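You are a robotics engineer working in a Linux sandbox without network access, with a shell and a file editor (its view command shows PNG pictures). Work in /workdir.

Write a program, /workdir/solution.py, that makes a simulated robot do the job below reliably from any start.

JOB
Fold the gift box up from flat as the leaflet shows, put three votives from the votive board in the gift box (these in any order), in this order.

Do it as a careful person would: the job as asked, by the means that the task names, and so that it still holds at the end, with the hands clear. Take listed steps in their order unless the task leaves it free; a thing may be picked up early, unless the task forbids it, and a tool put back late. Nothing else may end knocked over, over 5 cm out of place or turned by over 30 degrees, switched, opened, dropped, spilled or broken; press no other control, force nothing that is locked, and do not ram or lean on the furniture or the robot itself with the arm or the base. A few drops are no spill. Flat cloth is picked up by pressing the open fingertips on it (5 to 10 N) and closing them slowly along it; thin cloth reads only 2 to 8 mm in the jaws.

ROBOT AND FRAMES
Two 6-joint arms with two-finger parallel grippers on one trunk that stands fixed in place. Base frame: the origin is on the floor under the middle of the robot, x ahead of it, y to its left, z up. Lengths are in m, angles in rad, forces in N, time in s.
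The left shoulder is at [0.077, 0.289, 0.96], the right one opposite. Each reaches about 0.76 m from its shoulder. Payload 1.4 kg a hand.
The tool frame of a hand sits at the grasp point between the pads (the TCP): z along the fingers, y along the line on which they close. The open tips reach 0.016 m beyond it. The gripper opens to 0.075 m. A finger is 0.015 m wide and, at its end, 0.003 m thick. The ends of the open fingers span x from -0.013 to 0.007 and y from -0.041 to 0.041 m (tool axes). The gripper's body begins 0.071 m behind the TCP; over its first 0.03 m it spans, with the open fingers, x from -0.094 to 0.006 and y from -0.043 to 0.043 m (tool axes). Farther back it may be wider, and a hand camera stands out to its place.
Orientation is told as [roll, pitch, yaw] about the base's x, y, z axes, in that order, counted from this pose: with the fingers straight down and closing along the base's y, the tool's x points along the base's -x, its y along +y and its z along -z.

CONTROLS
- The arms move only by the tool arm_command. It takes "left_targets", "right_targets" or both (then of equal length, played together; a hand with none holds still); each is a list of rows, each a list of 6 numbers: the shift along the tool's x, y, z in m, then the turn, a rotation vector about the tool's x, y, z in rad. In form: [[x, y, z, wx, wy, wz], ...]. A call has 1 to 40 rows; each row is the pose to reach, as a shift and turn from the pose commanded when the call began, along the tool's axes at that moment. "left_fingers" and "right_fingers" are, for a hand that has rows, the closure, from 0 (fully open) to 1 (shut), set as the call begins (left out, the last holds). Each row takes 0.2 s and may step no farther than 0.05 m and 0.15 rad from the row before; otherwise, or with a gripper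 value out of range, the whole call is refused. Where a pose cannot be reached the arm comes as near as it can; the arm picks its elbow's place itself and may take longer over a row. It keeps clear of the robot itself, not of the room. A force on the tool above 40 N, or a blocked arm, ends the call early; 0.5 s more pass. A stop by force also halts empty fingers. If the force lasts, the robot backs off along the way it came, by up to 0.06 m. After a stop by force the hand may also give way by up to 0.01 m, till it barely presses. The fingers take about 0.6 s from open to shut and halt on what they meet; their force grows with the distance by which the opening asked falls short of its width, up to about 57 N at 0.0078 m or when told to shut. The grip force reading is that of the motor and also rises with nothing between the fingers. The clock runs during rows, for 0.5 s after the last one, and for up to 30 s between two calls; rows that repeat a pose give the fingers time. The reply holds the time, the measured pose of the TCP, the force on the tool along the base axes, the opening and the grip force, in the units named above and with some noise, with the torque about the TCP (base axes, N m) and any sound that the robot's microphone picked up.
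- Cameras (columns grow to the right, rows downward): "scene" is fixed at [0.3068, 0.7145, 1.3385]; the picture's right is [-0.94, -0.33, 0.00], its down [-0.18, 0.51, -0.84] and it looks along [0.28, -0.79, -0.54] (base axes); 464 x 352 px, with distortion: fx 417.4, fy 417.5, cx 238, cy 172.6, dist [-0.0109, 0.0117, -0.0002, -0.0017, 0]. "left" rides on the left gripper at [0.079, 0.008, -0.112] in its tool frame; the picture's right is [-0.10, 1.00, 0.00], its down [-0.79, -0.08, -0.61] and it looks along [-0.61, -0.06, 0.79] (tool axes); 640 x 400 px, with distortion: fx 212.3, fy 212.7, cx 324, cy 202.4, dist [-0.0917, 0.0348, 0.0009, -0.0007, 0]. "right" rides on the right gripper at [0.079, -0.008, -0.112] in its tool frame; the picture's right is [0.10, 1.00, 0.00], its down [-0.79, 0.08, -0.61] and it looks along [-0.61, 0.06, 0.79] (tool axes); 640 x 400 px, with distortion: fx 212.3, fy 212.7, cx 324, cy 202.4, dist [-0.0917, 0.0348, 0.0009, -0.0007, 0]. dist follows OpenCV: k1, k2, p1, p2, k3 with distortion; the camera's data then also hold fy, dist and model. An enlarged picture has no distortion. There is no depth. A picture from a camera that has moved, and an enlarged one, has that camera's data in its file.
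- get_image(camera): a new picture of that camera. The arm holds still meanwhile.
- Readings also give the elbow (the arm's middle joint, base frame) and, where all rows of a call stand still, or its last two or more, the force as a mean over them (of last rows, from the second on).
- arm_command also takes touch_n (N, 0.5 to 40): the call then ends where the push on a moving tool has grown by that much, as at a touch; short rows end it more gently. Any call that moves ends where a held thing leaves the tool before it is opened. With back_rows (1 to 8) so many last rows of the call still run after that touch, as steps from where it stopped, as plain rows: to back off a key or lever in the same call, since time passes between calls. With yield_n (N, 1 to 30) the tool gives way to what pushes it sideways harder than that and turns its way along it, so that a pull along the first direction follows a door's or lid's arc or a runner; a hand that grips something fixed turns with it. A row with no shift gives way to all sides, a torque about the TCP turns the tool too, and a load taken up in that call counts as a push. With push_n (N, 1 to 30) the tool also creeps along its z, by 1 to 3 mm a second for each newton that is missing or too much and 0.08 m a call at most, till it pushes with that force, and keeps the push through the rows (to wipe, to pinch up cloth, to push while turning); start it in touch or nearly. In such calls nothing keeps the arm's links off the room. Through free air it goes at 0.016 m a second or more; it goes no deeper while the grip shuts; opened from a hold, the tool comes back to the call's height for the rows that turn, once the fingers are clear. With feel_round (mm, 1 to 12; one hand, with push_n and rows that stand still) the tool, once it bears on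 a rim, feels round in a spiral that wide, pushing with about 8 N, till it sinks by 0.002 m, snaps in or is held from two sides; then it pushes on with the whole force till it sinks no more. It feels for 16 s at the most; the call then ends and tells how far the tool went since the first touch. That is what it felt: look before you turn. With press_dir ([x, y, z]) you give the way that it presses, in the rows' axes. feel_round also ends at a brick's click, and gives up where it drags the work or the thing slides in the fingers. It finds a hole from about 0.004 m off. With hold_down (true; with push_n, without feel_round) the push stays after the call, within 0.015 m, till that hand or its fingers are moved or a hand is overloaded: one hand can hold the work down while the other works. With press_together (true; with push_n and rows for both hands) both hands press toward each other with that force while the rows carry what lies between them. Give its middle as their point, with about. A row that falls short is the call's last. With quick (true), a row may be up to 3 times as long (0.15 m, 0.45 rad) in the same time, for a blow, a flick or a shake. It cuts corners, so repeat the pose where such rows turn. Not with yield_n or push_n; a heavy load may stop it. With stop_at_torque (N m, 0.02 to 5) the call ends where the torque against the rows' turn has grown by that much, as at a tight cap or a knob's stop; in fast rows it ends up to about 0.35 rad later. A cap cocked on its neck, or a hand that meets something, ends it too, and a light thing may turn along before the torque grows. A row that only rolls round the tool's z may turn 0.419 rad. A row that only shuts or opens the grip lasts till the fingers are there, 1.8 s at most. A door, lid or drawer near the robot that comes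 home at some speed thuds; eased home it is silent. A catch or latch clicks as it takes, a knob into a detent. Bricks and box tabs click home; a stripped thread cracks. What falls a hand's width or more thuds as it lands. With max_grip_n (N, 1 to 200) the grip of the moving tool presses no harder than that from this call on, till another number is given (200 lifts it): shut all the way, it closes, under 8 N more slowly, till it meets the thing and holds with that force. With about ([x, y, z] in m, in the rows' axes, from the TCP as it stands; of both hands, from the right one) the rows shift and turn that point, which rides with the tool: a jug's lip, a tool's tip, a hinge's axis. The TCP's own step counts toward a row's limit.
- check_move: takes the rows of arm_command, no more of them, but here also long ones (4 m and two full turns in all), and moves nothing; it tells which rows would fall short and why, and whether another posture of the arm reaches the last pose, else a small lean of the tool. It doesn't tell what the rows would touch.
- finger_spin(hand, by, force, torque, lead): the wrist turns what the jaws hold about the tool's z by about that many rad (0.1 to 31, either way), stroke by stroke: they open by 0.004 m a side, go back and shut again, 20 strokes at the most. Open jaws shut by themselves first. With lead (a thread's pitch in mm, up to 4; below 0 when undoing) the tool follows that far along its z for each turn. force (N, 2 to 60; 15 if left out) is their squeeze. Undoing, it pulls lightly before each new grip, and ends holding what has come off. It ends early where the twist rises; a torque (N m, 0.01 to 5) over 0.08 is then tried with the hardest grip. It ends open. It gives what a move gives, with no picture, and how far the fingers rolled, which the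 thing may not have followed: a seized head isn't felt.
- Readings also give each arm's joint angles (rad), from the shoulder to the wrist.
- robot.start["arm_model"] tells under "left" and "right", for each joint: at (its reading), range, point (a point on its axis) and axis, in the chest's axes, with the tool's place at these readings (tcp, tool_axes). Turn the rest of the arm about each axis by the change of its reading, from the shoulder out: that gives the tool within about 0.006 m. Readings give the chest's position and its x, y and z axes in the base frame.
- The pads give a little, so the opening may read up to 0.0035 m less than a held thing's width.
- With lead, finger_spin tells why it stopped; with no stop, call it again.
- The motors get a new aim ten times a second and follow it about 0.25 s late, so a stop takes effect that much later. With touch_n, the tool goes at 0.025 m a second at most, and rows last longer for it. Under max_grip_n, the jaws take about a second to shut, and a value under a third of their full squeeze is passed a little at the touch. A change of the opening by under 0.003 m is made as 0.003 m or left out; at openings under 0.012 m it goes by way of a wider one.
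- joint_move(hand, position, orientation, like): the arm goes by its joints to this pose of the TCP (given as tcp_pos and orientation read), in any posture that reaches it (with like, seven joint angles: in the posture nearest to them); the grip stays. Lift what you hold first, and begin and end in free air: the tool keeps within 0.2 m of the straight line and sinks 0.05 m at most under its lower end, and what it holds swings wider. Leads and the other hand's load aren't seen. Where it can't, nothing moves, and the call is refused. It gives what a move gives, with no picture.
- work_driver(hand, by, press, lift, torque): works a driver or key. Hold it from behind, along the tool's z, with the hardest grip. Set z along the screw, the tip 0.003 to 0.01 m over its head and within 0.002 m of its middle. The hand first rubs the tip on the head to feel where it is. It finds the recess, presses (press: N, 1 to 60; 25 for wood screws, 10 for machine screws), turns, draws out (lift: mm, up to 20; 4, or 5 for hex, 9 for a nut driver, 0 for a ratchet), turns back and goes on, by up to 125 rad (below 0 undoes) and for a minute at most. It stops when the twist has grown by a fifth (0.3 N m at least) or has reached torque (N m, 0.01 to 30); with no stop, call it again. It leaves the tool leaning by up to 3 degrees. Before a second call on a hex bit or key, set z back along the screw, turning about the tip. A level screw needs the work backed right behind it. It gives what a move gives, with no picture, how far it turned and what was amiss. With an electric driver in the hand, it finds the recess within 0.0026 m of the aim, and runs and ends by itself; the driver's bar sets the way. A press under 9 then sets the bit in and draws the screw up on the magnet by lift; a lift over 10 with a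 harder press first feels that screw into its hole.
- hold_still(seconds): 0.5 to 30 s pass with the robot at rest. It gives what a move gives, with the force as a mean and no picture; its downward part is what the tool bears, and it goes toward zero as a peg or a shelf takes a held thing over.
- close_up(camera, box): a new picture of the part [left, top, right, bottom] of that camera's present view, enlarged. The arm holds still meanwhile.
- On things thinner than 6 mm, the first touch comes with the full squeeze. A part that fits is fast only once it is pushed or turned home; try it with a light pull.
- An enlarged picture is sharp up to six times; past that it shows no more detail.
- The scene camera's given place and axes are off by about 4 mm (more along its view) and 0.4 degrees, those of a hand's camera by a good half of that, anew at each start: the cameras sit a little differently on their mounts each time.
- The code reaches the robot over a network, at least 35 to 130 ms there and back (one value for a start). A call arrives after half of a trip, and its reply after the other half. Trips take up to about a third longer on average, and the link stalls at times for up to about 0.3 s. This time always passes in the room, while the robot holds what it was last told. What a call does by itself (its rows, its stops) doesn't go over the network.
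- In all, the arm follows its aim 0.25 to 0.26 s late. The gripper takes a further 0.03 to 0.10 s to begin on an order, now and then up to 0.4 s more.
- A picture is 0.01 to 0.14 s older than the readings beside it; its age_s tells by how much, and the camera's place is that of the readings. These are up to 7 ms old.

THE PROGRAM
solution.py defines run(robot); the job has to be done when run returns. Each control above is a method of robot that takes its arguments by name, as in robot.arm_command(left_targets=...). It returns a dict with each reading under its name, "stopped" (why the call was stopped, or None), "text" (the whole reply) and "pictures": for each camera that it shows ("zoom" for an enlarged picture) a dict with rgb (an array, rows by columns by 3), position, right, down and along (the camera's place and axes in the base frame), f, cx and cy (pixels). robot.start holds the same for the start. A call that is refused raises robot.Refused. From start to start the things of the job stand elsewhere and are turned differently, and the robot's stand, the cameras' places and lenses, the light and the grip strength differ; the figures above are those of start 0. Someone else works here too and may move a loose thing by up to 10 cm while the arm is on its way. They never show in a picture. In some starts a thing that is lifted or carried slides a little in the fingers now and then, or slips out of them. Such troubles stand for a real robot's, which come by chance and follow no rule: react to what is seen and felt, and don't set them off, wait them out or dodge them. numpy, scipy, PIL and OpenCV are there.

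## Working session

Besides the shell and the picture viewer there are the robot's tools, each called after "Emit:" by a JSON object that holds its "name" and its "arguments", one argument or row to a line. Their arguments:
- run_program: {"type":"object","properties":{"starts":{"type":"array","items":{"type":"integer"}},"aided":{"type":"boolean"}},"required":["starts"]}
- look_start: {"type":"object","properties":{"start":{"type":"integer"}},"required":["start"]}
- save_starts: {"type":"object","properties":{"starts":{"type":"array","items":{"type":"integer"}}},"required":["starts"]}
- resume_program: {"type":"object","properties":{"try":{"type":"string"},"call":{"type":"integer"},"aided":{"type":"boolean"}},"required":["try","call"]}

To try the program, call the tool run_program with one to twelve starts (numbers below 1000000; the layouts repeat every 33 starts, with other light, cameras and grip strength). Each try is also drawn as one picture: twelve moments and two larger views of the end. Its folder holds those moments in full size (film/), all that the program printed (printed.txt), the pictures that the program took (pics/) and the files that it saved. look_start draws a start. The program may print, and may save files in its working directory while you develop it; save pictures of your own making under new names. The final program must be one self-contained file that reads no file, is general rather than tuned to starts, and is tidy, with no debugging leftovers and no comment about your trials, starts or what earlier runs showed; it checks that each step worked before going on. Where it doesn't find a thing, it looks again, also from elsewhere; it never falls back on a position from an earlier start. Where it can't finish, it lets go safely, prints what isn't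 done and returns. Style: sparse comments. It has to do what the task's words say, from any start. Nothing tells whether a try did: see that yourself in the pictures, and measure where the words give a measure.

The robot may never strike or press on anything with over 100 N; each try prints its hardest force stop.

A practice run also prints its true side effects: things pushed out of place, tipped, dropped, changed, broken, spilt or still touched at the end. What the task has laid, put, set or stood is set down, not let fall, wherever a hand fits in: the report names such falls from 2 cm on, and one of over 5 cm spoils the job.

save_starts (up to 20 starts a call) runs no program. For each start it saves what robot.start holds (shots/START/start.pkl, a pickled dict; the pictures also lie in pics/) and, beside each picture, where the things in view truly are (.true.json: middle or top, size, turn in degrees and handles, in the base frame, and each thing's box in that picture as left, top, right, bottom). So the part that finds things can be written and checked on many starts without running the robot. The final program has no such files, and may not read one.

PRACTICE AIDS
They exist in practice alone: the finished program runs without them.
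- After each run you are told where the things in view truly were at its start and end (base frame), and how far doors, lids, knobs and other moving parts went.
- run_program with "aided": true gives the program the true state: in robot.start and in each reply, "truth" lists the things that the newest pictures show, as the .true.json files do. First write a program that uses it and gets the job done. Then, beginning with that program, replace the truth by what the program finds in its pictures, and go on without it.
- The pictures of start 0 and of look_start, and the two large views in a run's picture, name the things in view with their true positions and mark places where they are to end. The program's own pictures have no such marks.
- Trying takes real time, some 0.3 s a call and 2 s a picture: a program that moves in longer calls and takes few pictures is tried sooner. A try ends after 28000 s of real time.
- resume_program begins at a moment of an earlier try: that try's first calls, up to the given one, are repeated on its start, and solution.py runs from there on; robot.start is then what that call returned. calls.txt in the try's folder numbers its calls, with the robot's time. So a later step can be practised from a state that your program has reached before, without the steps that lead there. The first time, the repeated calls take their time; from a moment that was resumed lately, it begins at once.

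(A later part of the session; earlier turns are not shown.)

```bash
cd /workdir && cat src/base.py src/box.py
```

```text
import numpy as np
import cv2
from scipy.spatial.transform import Rotation as Rot

DOWN = np.diag([-1.0, 1.0, -1.0])
SIDES = ("left", "right")


def unit(v):
    v = np.asarray(v, float)
    return v / np.linalg.norm(v)


def pose(R=np.eye(3), p=(0, 0, 0)):
    T = np.eye(4)
    T[:3, :3] = R
    T[:3, 3] = p
    return T


def inv(T):
    return pose(T[:3, :3].T, -T[:3, :3].T @ T[:3, 3])


def rot(v):
    return cv2.Rodrigues(np.asarray(v, float).reshape(3, 1))[0]


def rotvec(R):
    return Rot.from_matrix(R).as_rotvec()


def apply(T, pts):
    return np.asarray(pts, float) @ T[:3, :3].T + T[:3, 3]


def rpy(r, p, y):
    return Rot.from_euler("xyz", [r, p, y]).as_matrix() @ DOWN


def between(A, B, s):
    R = A[:3, :3] @ rot(s * rotvec(A[:3, :3].T @ B[:3, :3]))
    return pose(R, A[:3, 3] + s * (B[:3, 3] - A[:3, 3]))


class Cam:
    def __init__(self, pic):
        self.rgb = np.ascontiguousarray(pic["rgb"])
        R = np.array([pic["right"], pic["down"], pic["along"]], float).T
        u, _, vt = np.linalg.svd(R)
        self.T = pose(u @ vt, pic["position"])
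        self.f = np.array([pic["f"], pic.get("fy", pic["f"])])
        self.c = np.array([pic["cx"], pic["cy"]])
        self.dist = np.array(pic.get("dist", np.zeros(5)), float)
        self.h, self.w = self.rgb.shape[:2]

    def pixels(self, q):
        z = np.maximum(q[..., 2], 1e-4)
        x, y = q[..., 0] / z, q[..., 1] / z
        k1, k2, p1, p2, k3 = self.dist
        r2 = np.minimum(x * x + y * y, 6.0)
        g = 1 + r2 * (k1 + r2 * (k2 + r2 * k3))
        xd = x * g + 2 * p1 * x * y + p2 * (r2 + 2 * x * x)
        yd = y * g + p1 * (r2 + 2 * y * y) + 2 * p2 * x * y
        return np.stack([xd, yd], -1) * self.f + self.c

    def project(self, pts, T=None):
        return self.pixels(apply(inv(self.T if T is None else T), pts))

    def rays(self, px):
        K = np.array([[self.f[0], 0, self.c[0]], [0, self.f[1], self.c[1]], [0, 0, 1]])
        px = np.asarray(px, float).reshape(-1, 1, 2)
        stop = (cv2.TERM_CRITERIA_COUNT, 30, 0)
        n = cv2.undistortPointsIter(px, K, self.dist, None, None, stop).reshape(-1, 2)
        return np.c_[n, np.ones(len(n))]

    def on_level(self, px, z, T=None):
        T = self.T if T is None else T
        d = self.rays(px) @ T[:3, :3].T
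        return T[:3, 3] + d * ((z - T[2, 3]) / d[:, 2])[:, None]


class Chain:
    """Forward and inverse kinematics of one arm from the given joint model."""

    def __init__(self, model, chest):
        keep = [i for i, a in enumerate(model["axis"]) if np.linalg.norm(a) > 0.5]
        self.keep = keep
        self.at = np.array(model["at"])[keep]
        self.range = np.array(model["range"])[keep]
        self.axis = np.array([unit(model["axis"][i]) for i in keep])
        self.point = np.array(model["point"])[keep] + chest
        u, _, vt = np.linalg.svd(np.array(model["tool_axes"]).T)
        self.tool = pose(u @ vt, np.array(model["tcp"]) + chest)

    def forward(self, q):
        T = np.eye(4)
        axes, points = [], []
        for a, p, d in zip(self.axis, self.point, q - self.at):
            axes.append(T[:3, :3] @ a)
            points.append(apply(T, p))
            R = rot(a * d)
            T = T @ pose(R, p - R @ p)
        return T @ self.tool, np.array(axes), np.array(points)

    def solve(self, goal, q, margin=0.03, weight=0.05):
        """Nearest joints to q for the pose, and the miss; at a limit the turn gives way first."""
        low, high = self.range[:, 0] + margin, self.range[:, 1] - margin
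        q = np.clip(q, low, high)
        for _ in range(40):
            T, axes, points = self.forward(q)
            e = np.r_[goal[:3, 3] - T[:3, 3], weight * rotvec(goal[:3, :3] @ T[:3, :3].T)]
            J = np.c_[np.cross(axes, T[:3, 3] - points), weight * axes].T
            for _ in range(2):
                dq = np.linalg.solve(J.T @ J + (1e-6 + 0.02 * e @ e + 0.002 * np.linalg.norm(e)) * np.eye(6), J.T @ e)
                J = J * ~((q <= low) & (dq < 0) | (q >= high) & (dq > 0))
            if np.linalg.norm(e) < 2e-5 or np.abs(dq).max() < 1e-4:
                break
            q = np.clip(q + dq / max(1, np.abs(dq).max() / 0.4), low, high)
        return q, np.linalg.norm(e)


HALF = 0.0014
VOTIVE_RADIUS, VOTIVE_HEIGHT, BOARD_HEIGHT = 0.023, 0.046, 0.006


def blank():
    """The panels as {name: (parent, hinge point, hinge axis, outline)}, drawn flat in the box frame."""
    def strip(u0, v0, u1, v1):
        return [(u0, -v0), (u1, -v1), (u1, v1), (u0, v0)]

    parts = {"base": (None, (0, 0), (1, 0), strip(-103.1, 56.5, 103.1, 56.5))}
    ear = np.array([(99.8, 59.5), (151.7, 59.5), (151.7, 92), (128, 106.2), (99.8, 107.4)])
    for s in (-1, 1):
        parts["wall", s] = ("base", (0, s * 56.5), (s, 0), np.add(strip(-99.8, 26.45, 99.8, 26.45), (0, s * 82.95)))
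        for e in (-1, 1):
            parts["ear", s, e] = (("wall", s), (e * 99.8, 0), (0, -e), ear * (e, s))
    for e in (-1, 1):
        parts["outer", e] = ("base", (e * 103.1, 0), (0, -e), strip(e * 103.1, 57.9, e * 156.2, 57.9))
        parts["top", e] = (("outer", e), (e * 156.2, 0), (0, -e), strip(e * 156.2, 54.2, e * 163.1, 54.2))
        parts["inner", e] = (("top", e), (e * 163.1, 0), (0, -e), strip(e * 163.1, 54.2, e * 212.8, 51))
    return {k: (parent, np.r_[np.divide(at, 1000), HALF], np.r_[axis, 0.0],
                np.c_[np.divide(outline, 1000), np.full(len(outline), HALF)])
            for k, (parent, at, axis, outline) in parts.items()}


PANELS = blank()
NAMES = list(PANELS)
CREASE = {k: 3 + i for i, k in enumerate(NAMES) if i}
PLACE = [0, 1, 3]
OFFSET = {"left": slice(16, 22), "right": slice(28, 34)}
MOUNT = {"left": slice(22, 28), "right": slice(34, 40)}
PLAY = slice(40, 46)
APEXES = np.array([(0.005, -0.0395, 0.016), (0.005, 0.0395, 0.016)])


def rim_points(step=0.005):
    """Points along all panel edges: panel index, place, direction, outward normal."""
    rows = []
    for i, (name, (_, _, _, outline)) in enumerate(PANELS.items()):
        for a, b in zip(outline, np.roll(outline, -1, 0)):
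            length, d = np.linalg.norm(b - a), unit(b - a)
            n = np.cross(d, (0, 0, 1))
            n *= np.sign(n @ (a - outline.mean(0)))
            for s in np.linspace(0.004, length - 0.004, int(length / step) - 1) if length > 0.012 else []:
                p = a + d * s
                if abs(p[0]) < 0.21 or not 0.017 < abs(p[1]) < 0.043:
                    rows.append(np.r_[i, p, d, n])
    rows = np.array(rows)
    return rows[:, 0].astype(int), rows[:, 1:4], rows[:, 4:7], rows[:, 7:]


RIM = rim_points()
PRISMS = [np.vstack([o + (0, 0, HALF), o - (0, 0, HALF)]) for _, _, _, o in PANELS.values()]
CARRIES = np.eye(len(NAMES), dtype=bool)
for _i, _name in enumerate(NAMES[1:], 1):
    CARRIES[:, _i] |= CARRIES[:, NAMES.index(PANELS[_name][0])]


def box_frame(x):
    return pose(rot((0, 0, x[3])), x[:3])


def panel_frames(x):
    frames = {"base": box_frame(x)}
    for name in NAMES[1:]:
        parent, at, axis, _ = PANELS[name]
        R = rot(axis * x[CREASE[name]])
        frames[name] = frames[parent] @ pose(R, at - R @ at)
    return np.array(list(frames.values()))


def sample(img, px):
    px = px.astype(np.float32)
    return cv2.remap(img, px[..., 0], px[..., 1], cv2.INTER_LINEAR, borderMode=cv2.BORDER_REPLICATE)


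class View:
    """A hand camera's picture, with the joints at which it was taken."""
    SIZE, FOCAL, MIDDLE = (500, 760), 210.0, np.array([380.0, 250.0])

    def __init__(self, cam, arm):
        self.cam, self.arm, self.q = cam, arm, arm.q.copy()
        a = cv2.GaussianBlur(cam.rgb.astype(np.float32), (0, 0), 0.7)
        self.light = a.mean(2)
        self.tint = 0.6 * a[..., 1] + 0.4 * a[..., 2] - a[..., 0]
        self.teal = (self.tint > 0.3 * a[..., 1] + 4) & (a[..., 1] > 0.75 * a[..., 2])
        self.violet = (a[..., 0] + a[..., 2]) / 2 - a[..., 1]
        self.purple = (np.minimum(a[..., 0], a[..., 2]) - a[..., 1]) / (a[..., 1] + 15)
        bright = self.light > 0.42 * np.percentile(self.light, 85)
        bright &= cv2.dilate((self.purple > 0.12).astype(np.uint8), np.ones((7, 7))) == 0
        vote = np.where(self.teal, 1.0, -1.0 * bright).astype(np.float32)
        grid = (np.dstack(np.mgrid[:self.SIZE[0], :self.SIZE[1]][::-1]) - self.MIDDLE) / self.FOCAL
        px = cam.pixels(np.dstack([grid, np.ones(self.SIZE)])).astype(np.float32)
        self.vote = cv2.remap(vote, px[..., 0], px[..., 1], cv2.INTER_LINEAR)

    def place(self, x):
        side = self.arm.side
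        T, axes, points = self.arm.chain.forward(self.q + x[OFFSET[side]] + x[PLAY])
        m = x[MOUNT[side]]
        return T @ self.arm.camera @ pose(rot(m[3:]), m[:3]), axes, points

    def fingertips(self):
        """Pixels of the open fingers' tips."""
        green, found = self.cam.rgb[..., 1].astype(np.float32), []
        grid = np.dstack(np.mgrid[-10:16:0.25, -12:12:0.25][::-1])
        for px in self.cam.pixels(apply(inv(self.arm.camera), APEXES)):
            patch = sample(green, px + grid)
            dark = patch < (np.percentile(patch[-12:], 15) + np.percentile(patch[:12], 30)) / 2
            labels = cv2.connectedComponents(dark.astype(np.uint8))[1]
            finger = labels == np.bincount(labels[-1], dark[-1]).argmax()
            top = finger.any(1).argmax()
            found.append(px + (grid[top:top + 4][finger[top:top + 4]][:, 0].mean(), grid[top, 0, 1]))
        return np.array(found)

    def plain(self, q):
        return np.clip(q[..., :2] / np.maximum(q[..., 2:], 0.005) * self.FOCAL + self.MIDDLE, -2e4, 2e4)

    def draw(self, frames):
        mask = np.zeros(self.SIZE, np.uint8)
        for T, prism in zip(frames, PRISMS):
            hull = cv2.convexHull(np.round(self.plain(apply(T, prism)) * 8).astype(np.int32))
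            cv2.fillConvexPoly(mask, hull, 1, shift=3)
        return mask

    def overlap(self, x, to_camera):
        mask = self.draw(to_camera @ panel_frames(x))
        return cv2.mean(self.vote, mask)[0] * cv2.countNonZero(mask)

    def stray(self, x):
        """The share of the model's silhouette that shows something bright other than card."""
        votes = self.vote[self.draw(inv(self.place(x)[0]) @ panel_frames(x)) > 0]
        return (votes < -0.5).sum() / max((np.abs(votes) > 0.5).sum(), 1)

    def votives(self, x, level):
        """Middles of the purple discs near that level; their size tells their true height."""
        C, cam = self.place(x)[0], self.cam

        def seen(image, xy):
            q = apply(inv(C), np.dstack([xy, np.full(xy.shape[:2], level)]))
            px = cam.pixels(q)
            inside = (np.abs(q[..., :2]) < 1.9 * q[..., 2:]).all(2) & (px > 0).all(2) & (px < (cam.w - 1, cam.h - 1)).all(2)
            return sample(image, px) * inside

        grid = np.dstack(np.mgrid[0.15:0.9:0.002, -0.55:0.6:0.002])
        disc = cv2.getStructuringElement(cv2.MORPH_ELLIPSE, (21, 21)).astype(np.float32)
        left = grid[cv2.filter2D((seen(self.purple, grid) > 0.12).astype(np.float32), -1, disc / disc.sum()) > 0.9]
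        found = []
        while len(left):
            p, radius = left[np.linalg.norm(left - C[:2, 3], axis=1).argmax()], VOTIVE_RADIUS
            away = unit(p - C[:2, 3])
            angles = np.arctan2(away[1], away[0]) + np.linspace(-1.6, 1.6, 41)
            rays, radii = np.c_[np.cos(angles), np.sin(angles)], np.arange(0.008, 0.038, 0.0002)
            doubt = 0.3 * (np.linalg.norm(np.r_[p, level] - C[:3, 3]) / 0.16) ** 4
            for scale, prior in ((0.004, 9), (0.004, 9), (0.002, doubt), (0.001, doubt), (0.001, doubt)):
                profile = seen(self.violet, p + rays[:, None] * radii[:, None])
                beyond = profile < (np.median(profile[:, :20]) + profile.min(1, keepdims=True).clip(-25, 0)) / 2
                miss = radii[beyond.argmax(1)] - 0.0003 - radius
                weight = beyond.any(1) / (1 + (miss / scale) ** 2)
                A = np.vstack([np.c_[rays, np.ones(len(rays))] * weight[:, None], (0, 0, prior)])
                step = np.linalg.lstsq(A, np.r_[miss * weight, prior * (VOTIVE_RADIUS - radius)], rcond=None)[0]
                p, radius = p + step[:2], radius + step[2]
            flank = np.linalg.norm(p - C[:2, 3]) * VOTIVE_HEIGHT / (C[2, 3] - level + VOTIVE_HEIGHT)
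            behind = np.clip((p - left) @ away, 0, max(flank - 0.025, 0))
            near = np.linalg.norm(left - p + behind[:, None] * away, axis=1)
            left = left[near > max(0.036, near.min())]
            found.append(C[:3, 3] + (np.r_[p, level] - C[:3, 3]) * np.clip(VOTIVE_RADIUS / radius, 0.88, 1.12))
        return found

    def edges(self, x, reach):
        """Where the box's outline shows within reach pixels of the model's: panel, flat point, normal, pixel."""
        frames = inv(self.place(x)[0]) @ panel_frames(x)
        panel, p, d, n = RIM
        R, cam = frames[panel, :3, :3], self.cam
        q = np.einsum("nij,nj->ni", R, p) + frames[panel, :3, 3]
        across = np.cross(q, np.einsum("nij,nj->ni", R, d))
        across *= np.sign(np.einsum("ni,nij,nj->n", across, R, n))[:, None] / np.linalg.norm(across, axis=1)[:, None]
        face = np.sign((across * R[:, :, 2]).sum(1))[:, None] * HALF
        p, q = p + face * (0, 0, 1), q + face * R[:, :, 2]
        beyond = np.round(self.plain(q + across * q[:, 2:] * 2.5 / self.FOCAL)).astype(int)
        beyond = np.clip(beyond, 0, np.array(self.SIZE[::-1]) - 1)
        px = cam.pixels(q)
        keep = (self.draw(frames)[beyond[:, 1], beyond[:, 0]] == 0) & (q[:, 2] > 0.04)
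        keep &= (np.abs(q[:, :2]) < 1.9 * q[:, 2:]).all(1) & (px > 4).all(1) & (px < (cam.w - 5, cam.h - 5)).all(1)
        if not keep.any():
            return panel[keep], p[keep], px[keep], px[keep]
        along = cam.pixels(q + np.einsum("nij,nj->ni", R, d) * 5e-4) - px
        normal = along[:, ::-1] * (1, -1) / (np.linalg.norm(along, axis=1)[:, None] + 1e-9)
        normal *= np.sign((normal * (cam.pixels(q + across * 5e-4) - px)).sum(1))[:, None]
        panel, p, px, normal = panel[keep], p[keep], px[keep], normal[keep]
        s = np.arange(-reach - 4, reach + 4.01, 0.5)
        line = px[:, None] + s[None, :, None] * normal[:, None]
        tint, light = sample(self.tint, line), sample(self.light, line)
        drop = tint[:, :-4] - tint[:, 4:]
        i, k = np.arange(len(px)), drop[:, 6:-6].argmax(1) + 6
        a, b, c = drop[i, k - 1], drop[i, k], drop[i, k + 1]
        hit = px + normal * (s[k + 2] + 0.5 * np.clip(0.5 * (a - c) / np.minimum(a - 2 * b + c, -1e-6), -1, 1))[:, None]
        inside, outside = tint[i, k - 6], tint[i, k + 10]
        ok = (b > 8) & (inside > 12) & (outside < 0.15 * inside) & (light[i, k + 10] > 1.1 * light[i, k - 6] + 8)
        ok &= (hit > 4).all(1) & (hit < (cam.w - 5, cam.h - 5)).all(1)
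        return panel[ok], p[ok], normal[ok], hit[ok]

    def misfit(self, x, panel, p, normal, hit):
        """Pixel distances of the matched edge points and their derivatives by the state."""
        C, axes, points = self.place(x)
        frames = panel_frames(x)
        w = np.einsum("nij,nj->ni", frames[panel, :3, :3], p) + frames[panel, :3, 3]
        q = apply(inv(C), w)
        px = self.cam.pixels(q)
        slope = np.stack([((self.cam.pixels(q + e) - px) * normal).sum(1) for e in np.eye(3) * 1e-5], 1) / 1e-5
        g = slope @ C[:3, :3].T
        turn = lambda axis, at: (np.cross(axis, w - at) * g).sum(1)
        J = np.zeros((len(w), len(x)))
        J[:, :3], J[:, 3] = g, turn((0, 0, 1), x[:3])
        for i, name in enumerate(NAMES[1:], 1):
            _, at, axis, _ = PANELS[name]
            J[:, CREASE[name]] = turn(frames[i, :3, :3] @ axis, apply(frames[i], at)) * CARRIES[i, panel]
        side = self.arm.side
        J[:, OFFSET[side]] = J[:, PLAY] = -np.stack([turn(a, at) for a, at in zip(axes, points)], 1)
        J[:, MOUNT[side]] = -np.c_[slope, np.cross(q, slope)]
        return ((px - hit) * normal).sum(1), J


class Belief:
    """Gaussian estimate of the box's place and creases and of both arms' joint offsets and camera mounts."""

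    def __init__(self):
        arm = np.r_[np.full(6, 0.03), 0.002, 0.002, 0.003, np.full(3, 0.005)]
        self.x = np.zeros(46)
        self.cov = np.diag(np.r_[0.1, 0.1, 0.01, 1.0, np.full(12, 0.003), arm, arm, np.full(6, 0.003)] ** 2)

    @property
    def frame(self):
        return box_frame(self.x)

    def angle(self, *name):
        return np.degrees(self.x[CREASE[name]])

    def forget(self, index, sigma):
        index = np.arange(len(self.x))[index]
        self.cov[index, :] = self.cov[:, index] = 0
        self.cov[index, index] = np.square(sigma)

    def expect(self, name, degrees, spread):
        self.x[CREASE[name]] = np.radians(degrees)
        self.forget([CREASE[name]], np.radians(spread))

    def swap_ends(self):
        """Names the panels as they lie after half a turn."""
        order = np.arange(len(self.x))
        for name, i in CREASE.items():
            order[i] = CREASE[name[:1] + tuple(-k for k in name[1:])]
        self.x, self.cov = self.x[order], self.cov[np.ix_(order, order)]
        self.x[3] += np.pi

    def sight_fingers(self, views):
        """Ties a camera's mount to its hand by where the fingertips show."""
        view = views[0]
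        seen, index = np.median([v.fingertips() for v in views], 0).ravel(), MOUNT[view.arm.side]

        def expected(m):
            return view.cam.pixels(apply(inv(view.arm.camera @ pose(rot(m[3:]), m[:3])), APEXES)).ravel()

        miss, J = seen - expected(self.x[index]), np.zeros((4, len(self.x)))
        J[:, index] = np.array([expected(self.x[index] + d) - expected(self.x[index]) for d in np.eye(6) * 1e-5]).T / 1e-5
        if np.abs(miss).max() < 11:
            gain = self.cov @ J.T @ np.linalg.inv(J @ self.cov @ J.T + 0.2 * np.eye(4))
            self.x, self.cov = self.x + gain @ miss, self.cov - gain @ J @ self.cov

    def climb(self, view, x, index, steps, rounds=4):
        """Pattern search for the state whose silhouette covers the most teal."""
        to_camera = inv(view.place(x)[0])
        best, steps = view.overlap(x, to_camera), np.array(steps, float)
        for _ in range(rounds):
            for _ in range(12):
                before = best
                for i, step in zip(index, steps):
                    for sign in (1, -1):
                        y = x.copy()
                        y[i] += sign * step
                        score = view.overlap(y, to_camera)
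                        if score > best + 2:
                            x, best = y, score
                            break
                if best == before:
                    break
            steps /= 2
        return x, best

    def refine(self, view, x, reaches):
        """Edge fit from x. Returns the state, its covariance and the number of edge points that agree."""
        info = np.linalg.inv(self.cov)
        H, r = info, np.zeros(0)
        for reach in reaches:
            match = view.edges(x, reach)
            if len(match[0]) < 12:
                return x, self.cov, 0
            scale = max(0.6, reach / 6)
            for _ in range(3):
                r, J = view.misfit(x, *match)
                weight = 1 / (1 + (r / scale) ** 2) / (2 * scale) ** 2
                H = info + J.T @ (J * weight[:, None])
                x = x - np.linalg.solve(H, info @ (x - self.x) + J.T @ (weight * r))
        return x, np.linalg.inv(H), int((np.abs(r) < 1).sum())

    def fit(self, view):
        """The best edge fit from several guesses at what is in doubt."""
        sigma = np.sqrt(np.diag(self.cov))
        loose = [i for i in PLACE + list(CREASE.values()) if sigma[i] > (0.008 if i < 2 else 0.1)]
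        doubts = [i for i in PLACE[:2] if sigma[i] > 0.04] + [i for i in [max(CREASE.values(), key=sigma.item)] if sigma[i] > 0.15]
        starts = [self.x] + [self.x + k * sigma[i] * np.eye(len(sigma))[i] for i in doubts for k in (-1.3, 1.3)]
        reaches = (24, 14, 8, 4, 3) if sigma[OFFSET[view.arm.side]].min() > 0.015 else (10, 6, 4, 3)
        starts = [self.climb(view, x, loose, sigma[loose].clip(0, 0.2))[0] for x in starts]
        return max((self.refine(view, x, reaches) for x in starts), key=lambda f: f[2])
```

```bash
cd /workdir && cat src/arm.py src/job1.py
```

```text
class Trouble(Exception):
    pass


FRICTION = np.radians([0.27, 0.9, 0.68, 0.7, 0.8, 0.65])
STIFFNESS = np.array([80.0, 80.0, 80.0, 10.0, 10.0, 10.0])
MOST_SHIFT, MOST_TURN = 0.132, 0.45
TIP = np.array([0.0, 0.0, 0.016])
WIDE = 75.0
UP = np.array([0.0, 0.0, 1.0])


class Arm:
    """One arm. Poses are those of the fingertips' middle, corrected for the joints' offsets."""

    def __init__(self, side, start):
        self.side = side
        self.chain = Chain(start["arm_model"][side], np.array(start["chest position"]))
        self.offset = np.zeros(6)
        self.note(start)
        self.rest()
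        self.way = np.zeros(6)
        self.camera = inv(self.read) @ Cam(start["pictures"][side]).T

    def note(self, r):
        s = self.side
        self.read = pose(rpy(*r[s + "_orientation"]), r[s + "_tcp_pos"])
        self.q = self.chain.solve(self.read, np.array(r[s + "_joint angles"])[self.chain.keep], -0.1)[0]
        self.force = np.array(r[s + "_wrist_force"])
        self.opening = r[s + "_opening"] * 1000

    def rest(self):
        self.sent, self.aim, self.goal = self.read.copy(), self.q.copy(), self.q.copy()
        self.seated = False

    def tip_at(self, q):
        return self.chain.forward(q + self.offset)[0] @ pose(p=TIP)

    @property
    def tip(self):
        return self.tip_at(self.q)

    def joints_for(self, T, q=None):
        """Joints for a fingertip pose, sought from q or from an easy posture; None where it is out of reach."""
        if q is None:
            d = T[:3, 3] - self.chain.point[0]
            q = np.array([-np.arctan2(d[1], d[0]), 0.6, 1.6, 1.0, np.pi / 2, 0])
        q, miss = self.chain.solve(T @ pose(p=-TIP), q + self.offset, 0.06)
        return q - self.offset if miss < 0.001 else None

    def ease(self, *poses):
        """The least bend of the elbow over the poses; 0 if one is out of reach."""
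        q, least = None, np.pi
        for T in poses:
            q = self.joints_for(T, q)
            if q is None:
                return 0.0
            least = min(least, q[2])
        return least

    def eased(self, T, bend=0.75):
        """T, leaned away from the shoulder just enough to be reached with a bent elbow."""
        axis = np.cross(unit((T[:3, 3] - self.chain.point[0]) * (1, 1, 0)), UP)
        leaned = [pose(rot(axis * a) @ T[:3, :3], T[:3, 3]) for a in np.radians(np.arange(0, 45, 3))]
        return next((T for T in leaned if self.ease(T) > bend), leaned[-1])

    def give(self, q, force):
        """How far the joints yield to the force, and which share of that the arm takes without stopping."""
        T, axes, points = self.chain.forward(q + self.offset)
        at = TIP + (force[3:] if len(force) > 3 else 0)
        give = np.cross(axes, apply(T, at) - points) @ force[:3] / STIFFNESS
        lead = give + FRICTION * self.way
        shift, turn = np.linalg.norm(lead @ np.cross(axes, T[:3, 3] - points)), np.linalg.norm(lead @ axes)
        return give, min(MOST_SHIFT / (shift + 1e-6), MOST_TURN / (turn + 1e-6))

    def strength(self, T, force):
        q = self.joints_for(T)
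        return 0.0 if q is None or q[2] < 0.5 else self.give(q, force)[1]

    def lead(self, q, force):
        """How far the aim has to lie beyond q to overcome friction and exert the force."""
        give, share = self.give(q, force)
        return give * min(share, 1) + FRICTION * self.way

    def follow(self, track, force):
        aims, mark = [], self.goal
        for q in track:
            moved = np.abs(q - mark) > 0.002
            self.way, mark = np.where(moved, np.sign(q - mark), self.way), np.where(moved, q, mark)
            aims.append(q + self.lead(q, force))
        self.goal = track[-1]
        return aims

    def plan(self, path, force, step, turn):
        """Joint aims for rows through the poses of path; force is what the tip is to exert."""
        A, track = self.tip_at(self.goal), [self.goal]
        for B in path:
            n = int(np.ceil(max(np.linalg.norm(B[:3, 3] - A[:3, 3]) / step,
                                np.linalg.norm(rotvec(A[:3, :3].T @ B[:3, :3])) / turn, 1e-6)))
            for i in range(n):
                track.append(self.joints_for(between(A, B, (i + 1) / n), track[-1]))
                if track[-1] is None:
                    raise Trouble(f"a place is out of the {self.side} arm's reach")
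            A = B
        return self.follow(track[1:], force)

    def flight(self, T):
        """Joint aims for a low arc through free air."""
        end = self.joints_for(T)
        if end is None:
            raise Trouble(f"a place is out of the {self.side} arm's reach")
        start, track = self.tip_at(self.goal)[:3, 3], []
        way = T[:3, 3] - start
        rise = min(0.2 * np.linalg.norm(way[:2]), 0.04)
        for s in np.linspace(0, 1, int(np.abs((end - self.goal) * (3, 3, 3, 1, 1, 1)).max() / 0.14) + 2)[1:]:
            q = self.goal + s * (end - self.goal)
            straight = self.joints_for(pose(self.tip_at(q)[:3, :3], start + s * way + UP * rise * np.sin(np.pi * s)), q)
            track.append(q if straight is None else straight)
        return self.follow(track, np.zeros(3))


class Rig:
    def __init__(self, robot):
        self.robot = robot
        self.arms = {s: Arm(s, robot.start) for s in SIDES}
        self.box = Belief()
        self.clicks = 0
        self.note(robot.start)

    def note(self, r):
        if "left_tcp_pos" in r:
            self.last = r
            for a in self.arms.values():
                a.note(r)
        self.clicks += sum(line.count("click") for line in r.get("text", "").splitlines() if line.startswith("heard"))
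        if 'truth' in r: self.truth = r['truth']  #DEV
        return r

    def send(self, aims, hold=0, fingers={}, **options):
        n = max(len(a) for a in aims.values())
        rows = {}
        for s, a in aims.items():
            arm = self.arms[s]
            rows[s] = [arm.sent] + [arm.chain.forward(q)[0] for q in a + a[-1:] * (n - len(a))]
            arm.aim = a[-1]
        fine = {s: [] for s in aims}
        for i in range(n):
            d = [inv(rows[s][i]) @ rows[s][i + 1] for s in aims]
            k = int(max(max(np.linalg.norm(T[:3, 3]) / 0.048, np.linalg.norm(rotvec(T[:3, :3])) / 0.147) for T in d)) + 1
            for s in aims:
                fine[s] += [between(rows[s][i], rows[s][i + 1], (j + 1) / k) for j in range(k)]
        for s in aims:
            fine[s] += fine[s][-1:] * hold
        for k in range(0, len(fine[s]), 40):
            args = dict(options, **{s + "_fingers": float(np.clip(1 - v / WIDE, 0, 1)) for s, v in fingers.items()})
            for s in aims:
                rel = [inv(self.arms[s].sent) @ T for T in fine[s][k:k + 40]]
                args[s + "_targets"] = [np.r_[T[:3, 3], rotvec(T[:3, :3])].tolist() for T in rel]
            r = self.note(self.robot.arm_command(**args))
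            for s in aims:
                self.arms[s].sent = fine[s][k:k + 40][-1]
            for line in r['text'].split('\n'):  #DEV
                if not line.startswith(('left_','right_','time','chest','stops so')) and 'joints allow' not in line: print('  TEXT',line[:300])  #DEV
            if "out of reach" in r["text"]:
                raise Trouble("an arm fell short of its aim")
            if r["stopped"]:
                for arm in self.arms.values():
                    arm.rest()
                break
        return r

    def go(self, paths, force={}, step=0.04, turn=0.12, hold=0, **kw):
        aims = {s: self.arms[s].plan(p if isinstance(p, list) else [p], np.array(force.get(s, (0, 0, 0)), float), step, turn)
                for s, p in paths.items()}
        return self.send(aims, hold, **kw)

    def seat(self, side):
        """In free air: tells the robot the pose that the rows count from, which a stop leaves uncertain."""
        arm, r = self.arms[side], self.last
        arm.rest()
        self.note(self.robot.joint_move(hand=side, position=r[side + "_tcp_pos"], orientation=r[side + "_orientation"],
                                        like=r[side + "_joint angles"]))
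        arm.seated = True

    def fly(self, side, T, **options):
        if not self.arms[side].seated:
            self.seat(side)
        return self.send({side: self.arms[side].flight(T)}, 1, **options)

    def settle(self, side, tol=0.0015, tries=4):
        a = self.arms[side]
        want = a.tip_at(a.goal)
        for _ in range(tries):
            if np.linalg.norm(a.tip[:3, 3] - want[:3, 3]) < tol:
                return True
            e = a.goal - a.q
            move = np.abs(e) > np.radians([0.1, 0.12, 0.12, 0.25, 0.25, 0.5])
            same = np.sign(e) == a.way
            aim = np.where(move, np.where(same, a.aim + 0.8 * e, a.q + 0.8 * e + 0.9 * FRICTION * np.sign(e)), a.aim)
            a.way = np.where(move, np.sign(e), a.way)
            self.send({side: [aim]}, 1)
        return False

    def grip(self, side, newtons, below):
        """Shuts the jaws where they are and waits until they stop."""
        arm = self.arms[side]
        for _ in range(4):
            before = arm.opening
            self.send({side: [arm.aim]}, 4, {side: 0}, max_grip_n=newtons)
            if arm.opening < below or arm.opening > before - 0.5:
                break
        return arm.opening

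    def release(self, side, opening, rise):
        """Eases off, opens the jaws and lifts the hand."""
        arm = self.arms[side]
        self.go({side: arm.tip})
        self.send({side: [arm.aim]}, 2, {side: opening}, max_grip_n=200)
        self.go({side: arm.eased(pose(p=UP * rise) @ arm.tip_at(arm.goal), 0.4)}, step=0.02)

    def view(self, side):
        """A picture taken with the arm at rest."""
        arm = self.arms[side]
        for _ in range(4):
            before = arm.q
            r = self.note(self.robot.get_image(camera=side))
            if np.abs(arm.q - before).max() < 0.003:
                break
            print('  moving',np.degrees(arm.q-before).round(2))  #DEV
        return View(Cam(r["pictures"][side]), arm)

    def look(self, side, view=None):
        """Updates the belief from a picture; tells whether the box was recognised in it."""
        view, box = view or self.view(side), self.box
        box.x[PLAY] = 0
        box.forget(PLAY, 0.003)
        before = box.cov.copy()
        x, cov, count = box.fit(view)
        if count < 30 or view.stray(x) > 0.07:
            dev_look(self, view, x, -count)  #DEV
            box.forget(PLACE, (0.06, 0.06, 0.3))
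            x, cov, count = box.fit(view)
        dev_look(self, view, x, count)  #DEV
        if count < 30 or view.stray(x) > 0.07:
            box.cov = before
            return False
        box.x, box.cov = x, cov
        for s, arm in self.arms.items():
            arm.offset = x[OFFSET[s]] + x[PLAY] * (s == side)
        return True


L, R = SIDES
WORLD = np.eye(4)
PARK = {L: (300, 420, 980), R: (300, -340, 980)}
STAND_X = 0.175


def hand(frame, p, head, lean=0, tilt=0):
    """Fingertip pose at p (mm). The fingers' bulge faces head; they point that way by lean, to its left by tilt."""
    a = np.radians([head, tilt, lean])
    return frame @ pose(rot((0, 0, a[0])) @ rot((a[1], 0, 0)) @ rot((0, -a[2], 0)) @ DOWN, np.array(p) / 1000)


def by_finger(T, finger, opening):
    """The hand's pose that puts one finger's tip (1 or -1 along the tool's y) at T."""
    return T @ pose(p=(0, -finger * opening / 2000, 0))


def crease(frame, name, along=0):
    """Frame on the table under a crease: x along it, y toward the box's middle."""
    _, at, axis, _ = PANELS[name]
    return frame @ pose(np.c_[-axis, np.cross(axis, UP), UP], at * (1, 1, 0) - axis * along / 1000)


def bearing(v):
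    return np.degrees(np.arctan2(v[1], v[0]))


class Bench(Rig):
    """Finds the things on the table and moves the box about between them."""
    board = None

    def park(self, side):
        self.fly(side, hand(WORLD, PARK[side], 0))

    def framed(self, place):
        return box_frame((place[0], place[1], self.box.x[2], place[2]))

    def outline(self, place):
        x = self.box.x.copy()
        x[PLACE] = place
        frames, points = panel_frames(x)[RIM[0][::3]], RIM[1][::3]
        return (np.einsum("nij,nj->ni", frames[:, :3, :3], points) + frames[:, :3, 3])[:, :2]

    def sight(self, side, *stands):
        """Looks at the box from the first of the stands (in its frame) that shows it, else from above."""
        arm = self.arms[side]
        for stand in stands + (((-20, -30, 190), 90 if side == L else 150, 10), ((20, -60, 240), 120, 15)):
            T = arm.eased(hand(self.box.frame, *stand))
            if arm.ease(T):
                self.fly(side, T)
                if self.look(side):
                    return
        raise Trouble("the box is not where it was")

    def calibrate(self, side, stands):
        arm, views = self.arms[side], []
        for stand in stands:
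            self.fly(side, arm.eased(hand(self.box.frame, *stand)), fingers={side: WIDE}, max_grip_n=200)
            views.append(self.view(side))
            if not self.look(side, views[-1]):
                self.sight(side)
        self.box.sight_fingers(views)

    def find_blank(self):
        box = self.box
        for stand in (None, ((330, 150, 1030), 0, 5), ((330, 0, 1030), 10, 10), ((330, 300, 1030), -10, 10)):
            if stand:
                self.fly(L, hand(WORLD, *stand))
            view, found = self.view(L), []
            for y in (0.0, 0.15, 0.3):
                for yaw in np.radians((-120, -90, -60)):
                    x = np.r_[0.46, y, 0.74, yaw, box.x[4:]]
                    found.append(box.climb(view, x, PLACE, (0.04, 0.04, 0.2), 2))
            box.x = max(found, key=lambda f: f[1])[0]
            box.x[3] = box.x[3] % np.pi - np.pi
            box.forget(PLACE, (0.03, 0.03, 0.11))
            if self.look(L, view):
                return
        raise Trouble("no flat box in sight")

    def votive_tops(self, view):
        found = view.votives(self.box.x, self.box.x[2] + 0.004 + VOTIVE_HEIGHT)
        dev_votives(self, found)  #DEV
        return found

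    def spot_votives(self, view):
        return [p[:2] for p in self.votive_tops(view)]

    def find_board(self):
        arm, shoulder = self.arms[L], self.arms[L].chain.point[0]
        aim = self.box.x[:2] - (0, 0.33) if self.board is None else self.board.mean(0)
        for swing, short in ((0, 0.17), (12, 0.12), (-12, 0.12), (0, 0.06)):
            head = bearing(aim - shoulder[:2]) + swing
            reach = min(np.linalg.norm(aim - shoulder[:2]) - short, 0.52)
            p = shoulder[:2] + reach * np.array([np.cos(np.radians(head)), np.sin(np.radians(head))])
            self.fly(L, arm.eased(hand(WORLD, np.r_[p * 1000, 1000], head, 30)))
            found = self.spot_votives(self.view(L))
            if len(found) >= 3:
                self.board = np.array(found)
                return
            aim = np.mean(found, 0) if found else aim
        if self.board is None:
            raise Trouble("three votives are not in sight")

    def survey(self):
        self.park(R)
        self.find_blank()
        self.calibrate(L, (((-40, -40, 170), 80, 15), ((-50, -50, 110), 20, 15), ((-20, -50, 90), 130, 15), ((-50, -40, 60), 40, 0)))
        # The table is known to be there, and free, only about as far as the blank lay.
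        outline = self.outline(self.box.x[PLACE])
        self.near_x, self.left_y = outline[:, 0].min(), outline[:, 1].max() + 0.012
        self.far_x = max(outline[:, 0].max() + 0.01, self.box.x[0] + 0.165)
        self.find_board()

    def find_again(self):
        self.box.forget(PLACE, (0.03, 0.03, 0.2))
        self.sight(L)
        self.park(L)

    def clear_place(self, place, support=0.075):
        """The nearest place, at the same yaw, where the box is on the table and touches nothing."""
        shifts = np.dstack(np.mgrid[-0.08:0.16:0.005, -0.056:0.3:0.008]).reshape(-1, 2)
        points = self.outline(place) + shifts[:, None]
        along = np.linalg.svd(self.board - self.board.mean(0))[2]
        near = np.min([np.abs((points - p) @ along.T).max(2).min(1) for p in self.board], 0)
        x, y = points[..., 0], points[..., 1]
        cramps = (self.near_x + support - place[0] - shifts[:, 0], STAND_X - x.min(1), x.max(1) - self.far_x,
                  0.6 * (y.max(1) - self.left_y), 0.056 - near, 0.3 * (0.074 - near))
        cost = 12 * np.maximum(cramps, 0).sum(0) + np.linalg.norm(shifts * (1.5, 1), axis=1)
        return place + np.r_[shifts[cost.argmin()], 0]

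    def room(self, T, opening, votives, frame=None):
        """How clear a hand stays of the table, of the votives and, if its frame is given, of the box."""
        points = [(x, finger * (opening / 2 + y), -h) for h, thick in ((0, 2), (15, 5), (30, 7), (45, 13), (60, 20), (85, 31))
                  for x in (5, -0.45 * h, -5 - 0.9 * h) for y in (0, thick) for finger in (-1, 1)]
        points = apply(T, np.array(points + [(81, 0, -136)]) / 1000)
        height = points[:, 2] - self.box.x[2]
        gaps = [height] + [np.maximum(np.linalg.norm(points[:, :2] - p, axis=1) - VOTIVE_RADIUS, height - VOTIVE_HEIGHT - BOARD_HEIGHT)
                           for p in votives]
        if frame is not None:
            beyond = (np.abs(apply(inv(frame), points)[:, :2]) - (0.099, 0.0565)).max(1)
            gaps.append(np.maximum(np.abs(beyond) - 0.004, height - 0.057))
        gaps = np.min(gaps, 0)
        return min(gaps[:-1].min(), gaps[-1] - 0.024)

    def near_place(self, y, yaw, support=0.075):
        return self.clear_place(np.array([max(self.near_x + support, 0.37), y, np.radians(yaw)]), support)

    def is_at(self, place, slack=1.0):
        miss = self.box.x[PLACE] - place
        return np.linalg.norm(miss[:2]) < 0.014 * slack and abs(miss[2]) < 0.09 * slack

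    def drag(self, place):
        """Slides the flat blank by the fingertips."""
        arm, box = self.arms[L], self.box
        for _ in range(4):
            shift = np.r_[place[:2] - box.x[:2], 0]
            if np.linalg.norm(shift) < 0.014:
                return
            T = arm.eased(hand(box.frame, (0, 0, 2), 90))
            self.fly(L, pose(p=UP * 0.04) @ T, fingers={L: 0}, max_grip_n=10)
            self.go({L: T}, step=0.01)
            self.go({L: T}, {L: -7 * UP})
            self.go({L: pose(p=shift) @ T}, {L: 3 * unit(shift) - 7 * UP}, step=0.008); rep(self,'dragged')  #DEV
            box.x[:2] += 0.85 * (arm.tip - T)[:2, 3]
            box.forget(PLACE, (0.02, 0.02, 0.12))
            self.release(L, WIDE, 0.05)
            self.sight(L, ((-40, -40, 110), 60, 10))

    def carry(self, side, place, support=0.075):
        """Slides the box to place by a long wall, with a new hold wherever the arm's reach ends."""
        arm, box = self.arms[side], self.box
        for _ in range(7):
            if self.is_at(place):
                return
            way = place - box.x[PLACE]
            count = int(max(np.linalg.norm(way[:2]) / 0.03, abs(way[2]) / 0.15)) + 1
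            route = [self.clear_place(box.x[PLACE] + way * (i + 1) / count, support) for i in range(count - 1)] + [place]
            frames = [box.frame] + [self.framed(p) for p in route]

            def steps(hold):
                q = arm.joints_for(pose(p=UP * 0.05) @ frames[0] @ hold)
                for i, frame in enumerate(frames):
                    q = None if q is None else arm.joints_for(frame @ hold, q)
                    if q is None or q[2] < 0.62:
                        return i - 1
                return count

            holds = [(s, hand(WORLD, (u, s * 57.5, 36), head, lean)) for lean in (3, 18, -15, 32) for u in (0, -55, 55)
                     for s in (-1, 1) if box.angle("wall", s) > 60 for head in (0, 180)]
            reaches = [steps(hold) for _, hold in holds]
            (s, hold), count = holds[np.argmax(reaches)], max(reaches)
            print('carry',s,hold[:3,3].round(3),hold[:3,2].round(2),count,len(route),np.round(route[count-1],3))  #DEV
            if count < 1:
                raise Trouble("the box is out of reach")
            T = box.frame @ pose(p=(0, s * 0.04 * np.cos(np.radians(box.angle("wall", s))), 0)) @ hold
            self.fly(side, pose(p=UP * 0.05) @ T, fingers={side: 34}, max_grip_n=200)
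            self.go({side: T}, step=0.015)
            self.settle(side, 0.003, 2)
            if 0.8 < self.grip(side, 20, 4) < 6:
                self.go({side: [frame @ hold for frame in frames[1:count + 1]]}, step=0.015, turn=0.08)
                self.settle(side, 0.004, 2)
                self.place_by(side, hold, route[count - 1][2])
            rep(self,'carried',side)  #DEV
            self.release(side, 34, 0.06)
            if not self.look(side):
                self.sight(side)
        if not self.is_at(place, 2):
            raise Trouble("the box does not follow the hand")

    def place_by(self, side, hold, yaw):
        """Takes the box's place from the hand that holds it."""
        T = self.arms[side].tip @ inv(hold)
        turn = (np.arctan2(T[1, 0], T[0, 0]) - yaw + np.pi) % (2 * np.pi) - np.pi
        self.box.x[PLACE] = T[0, 3], T[1, 3], yaw + turn
        self.box.forget(PLACE, (0.01, 0.01, 0.07))
```

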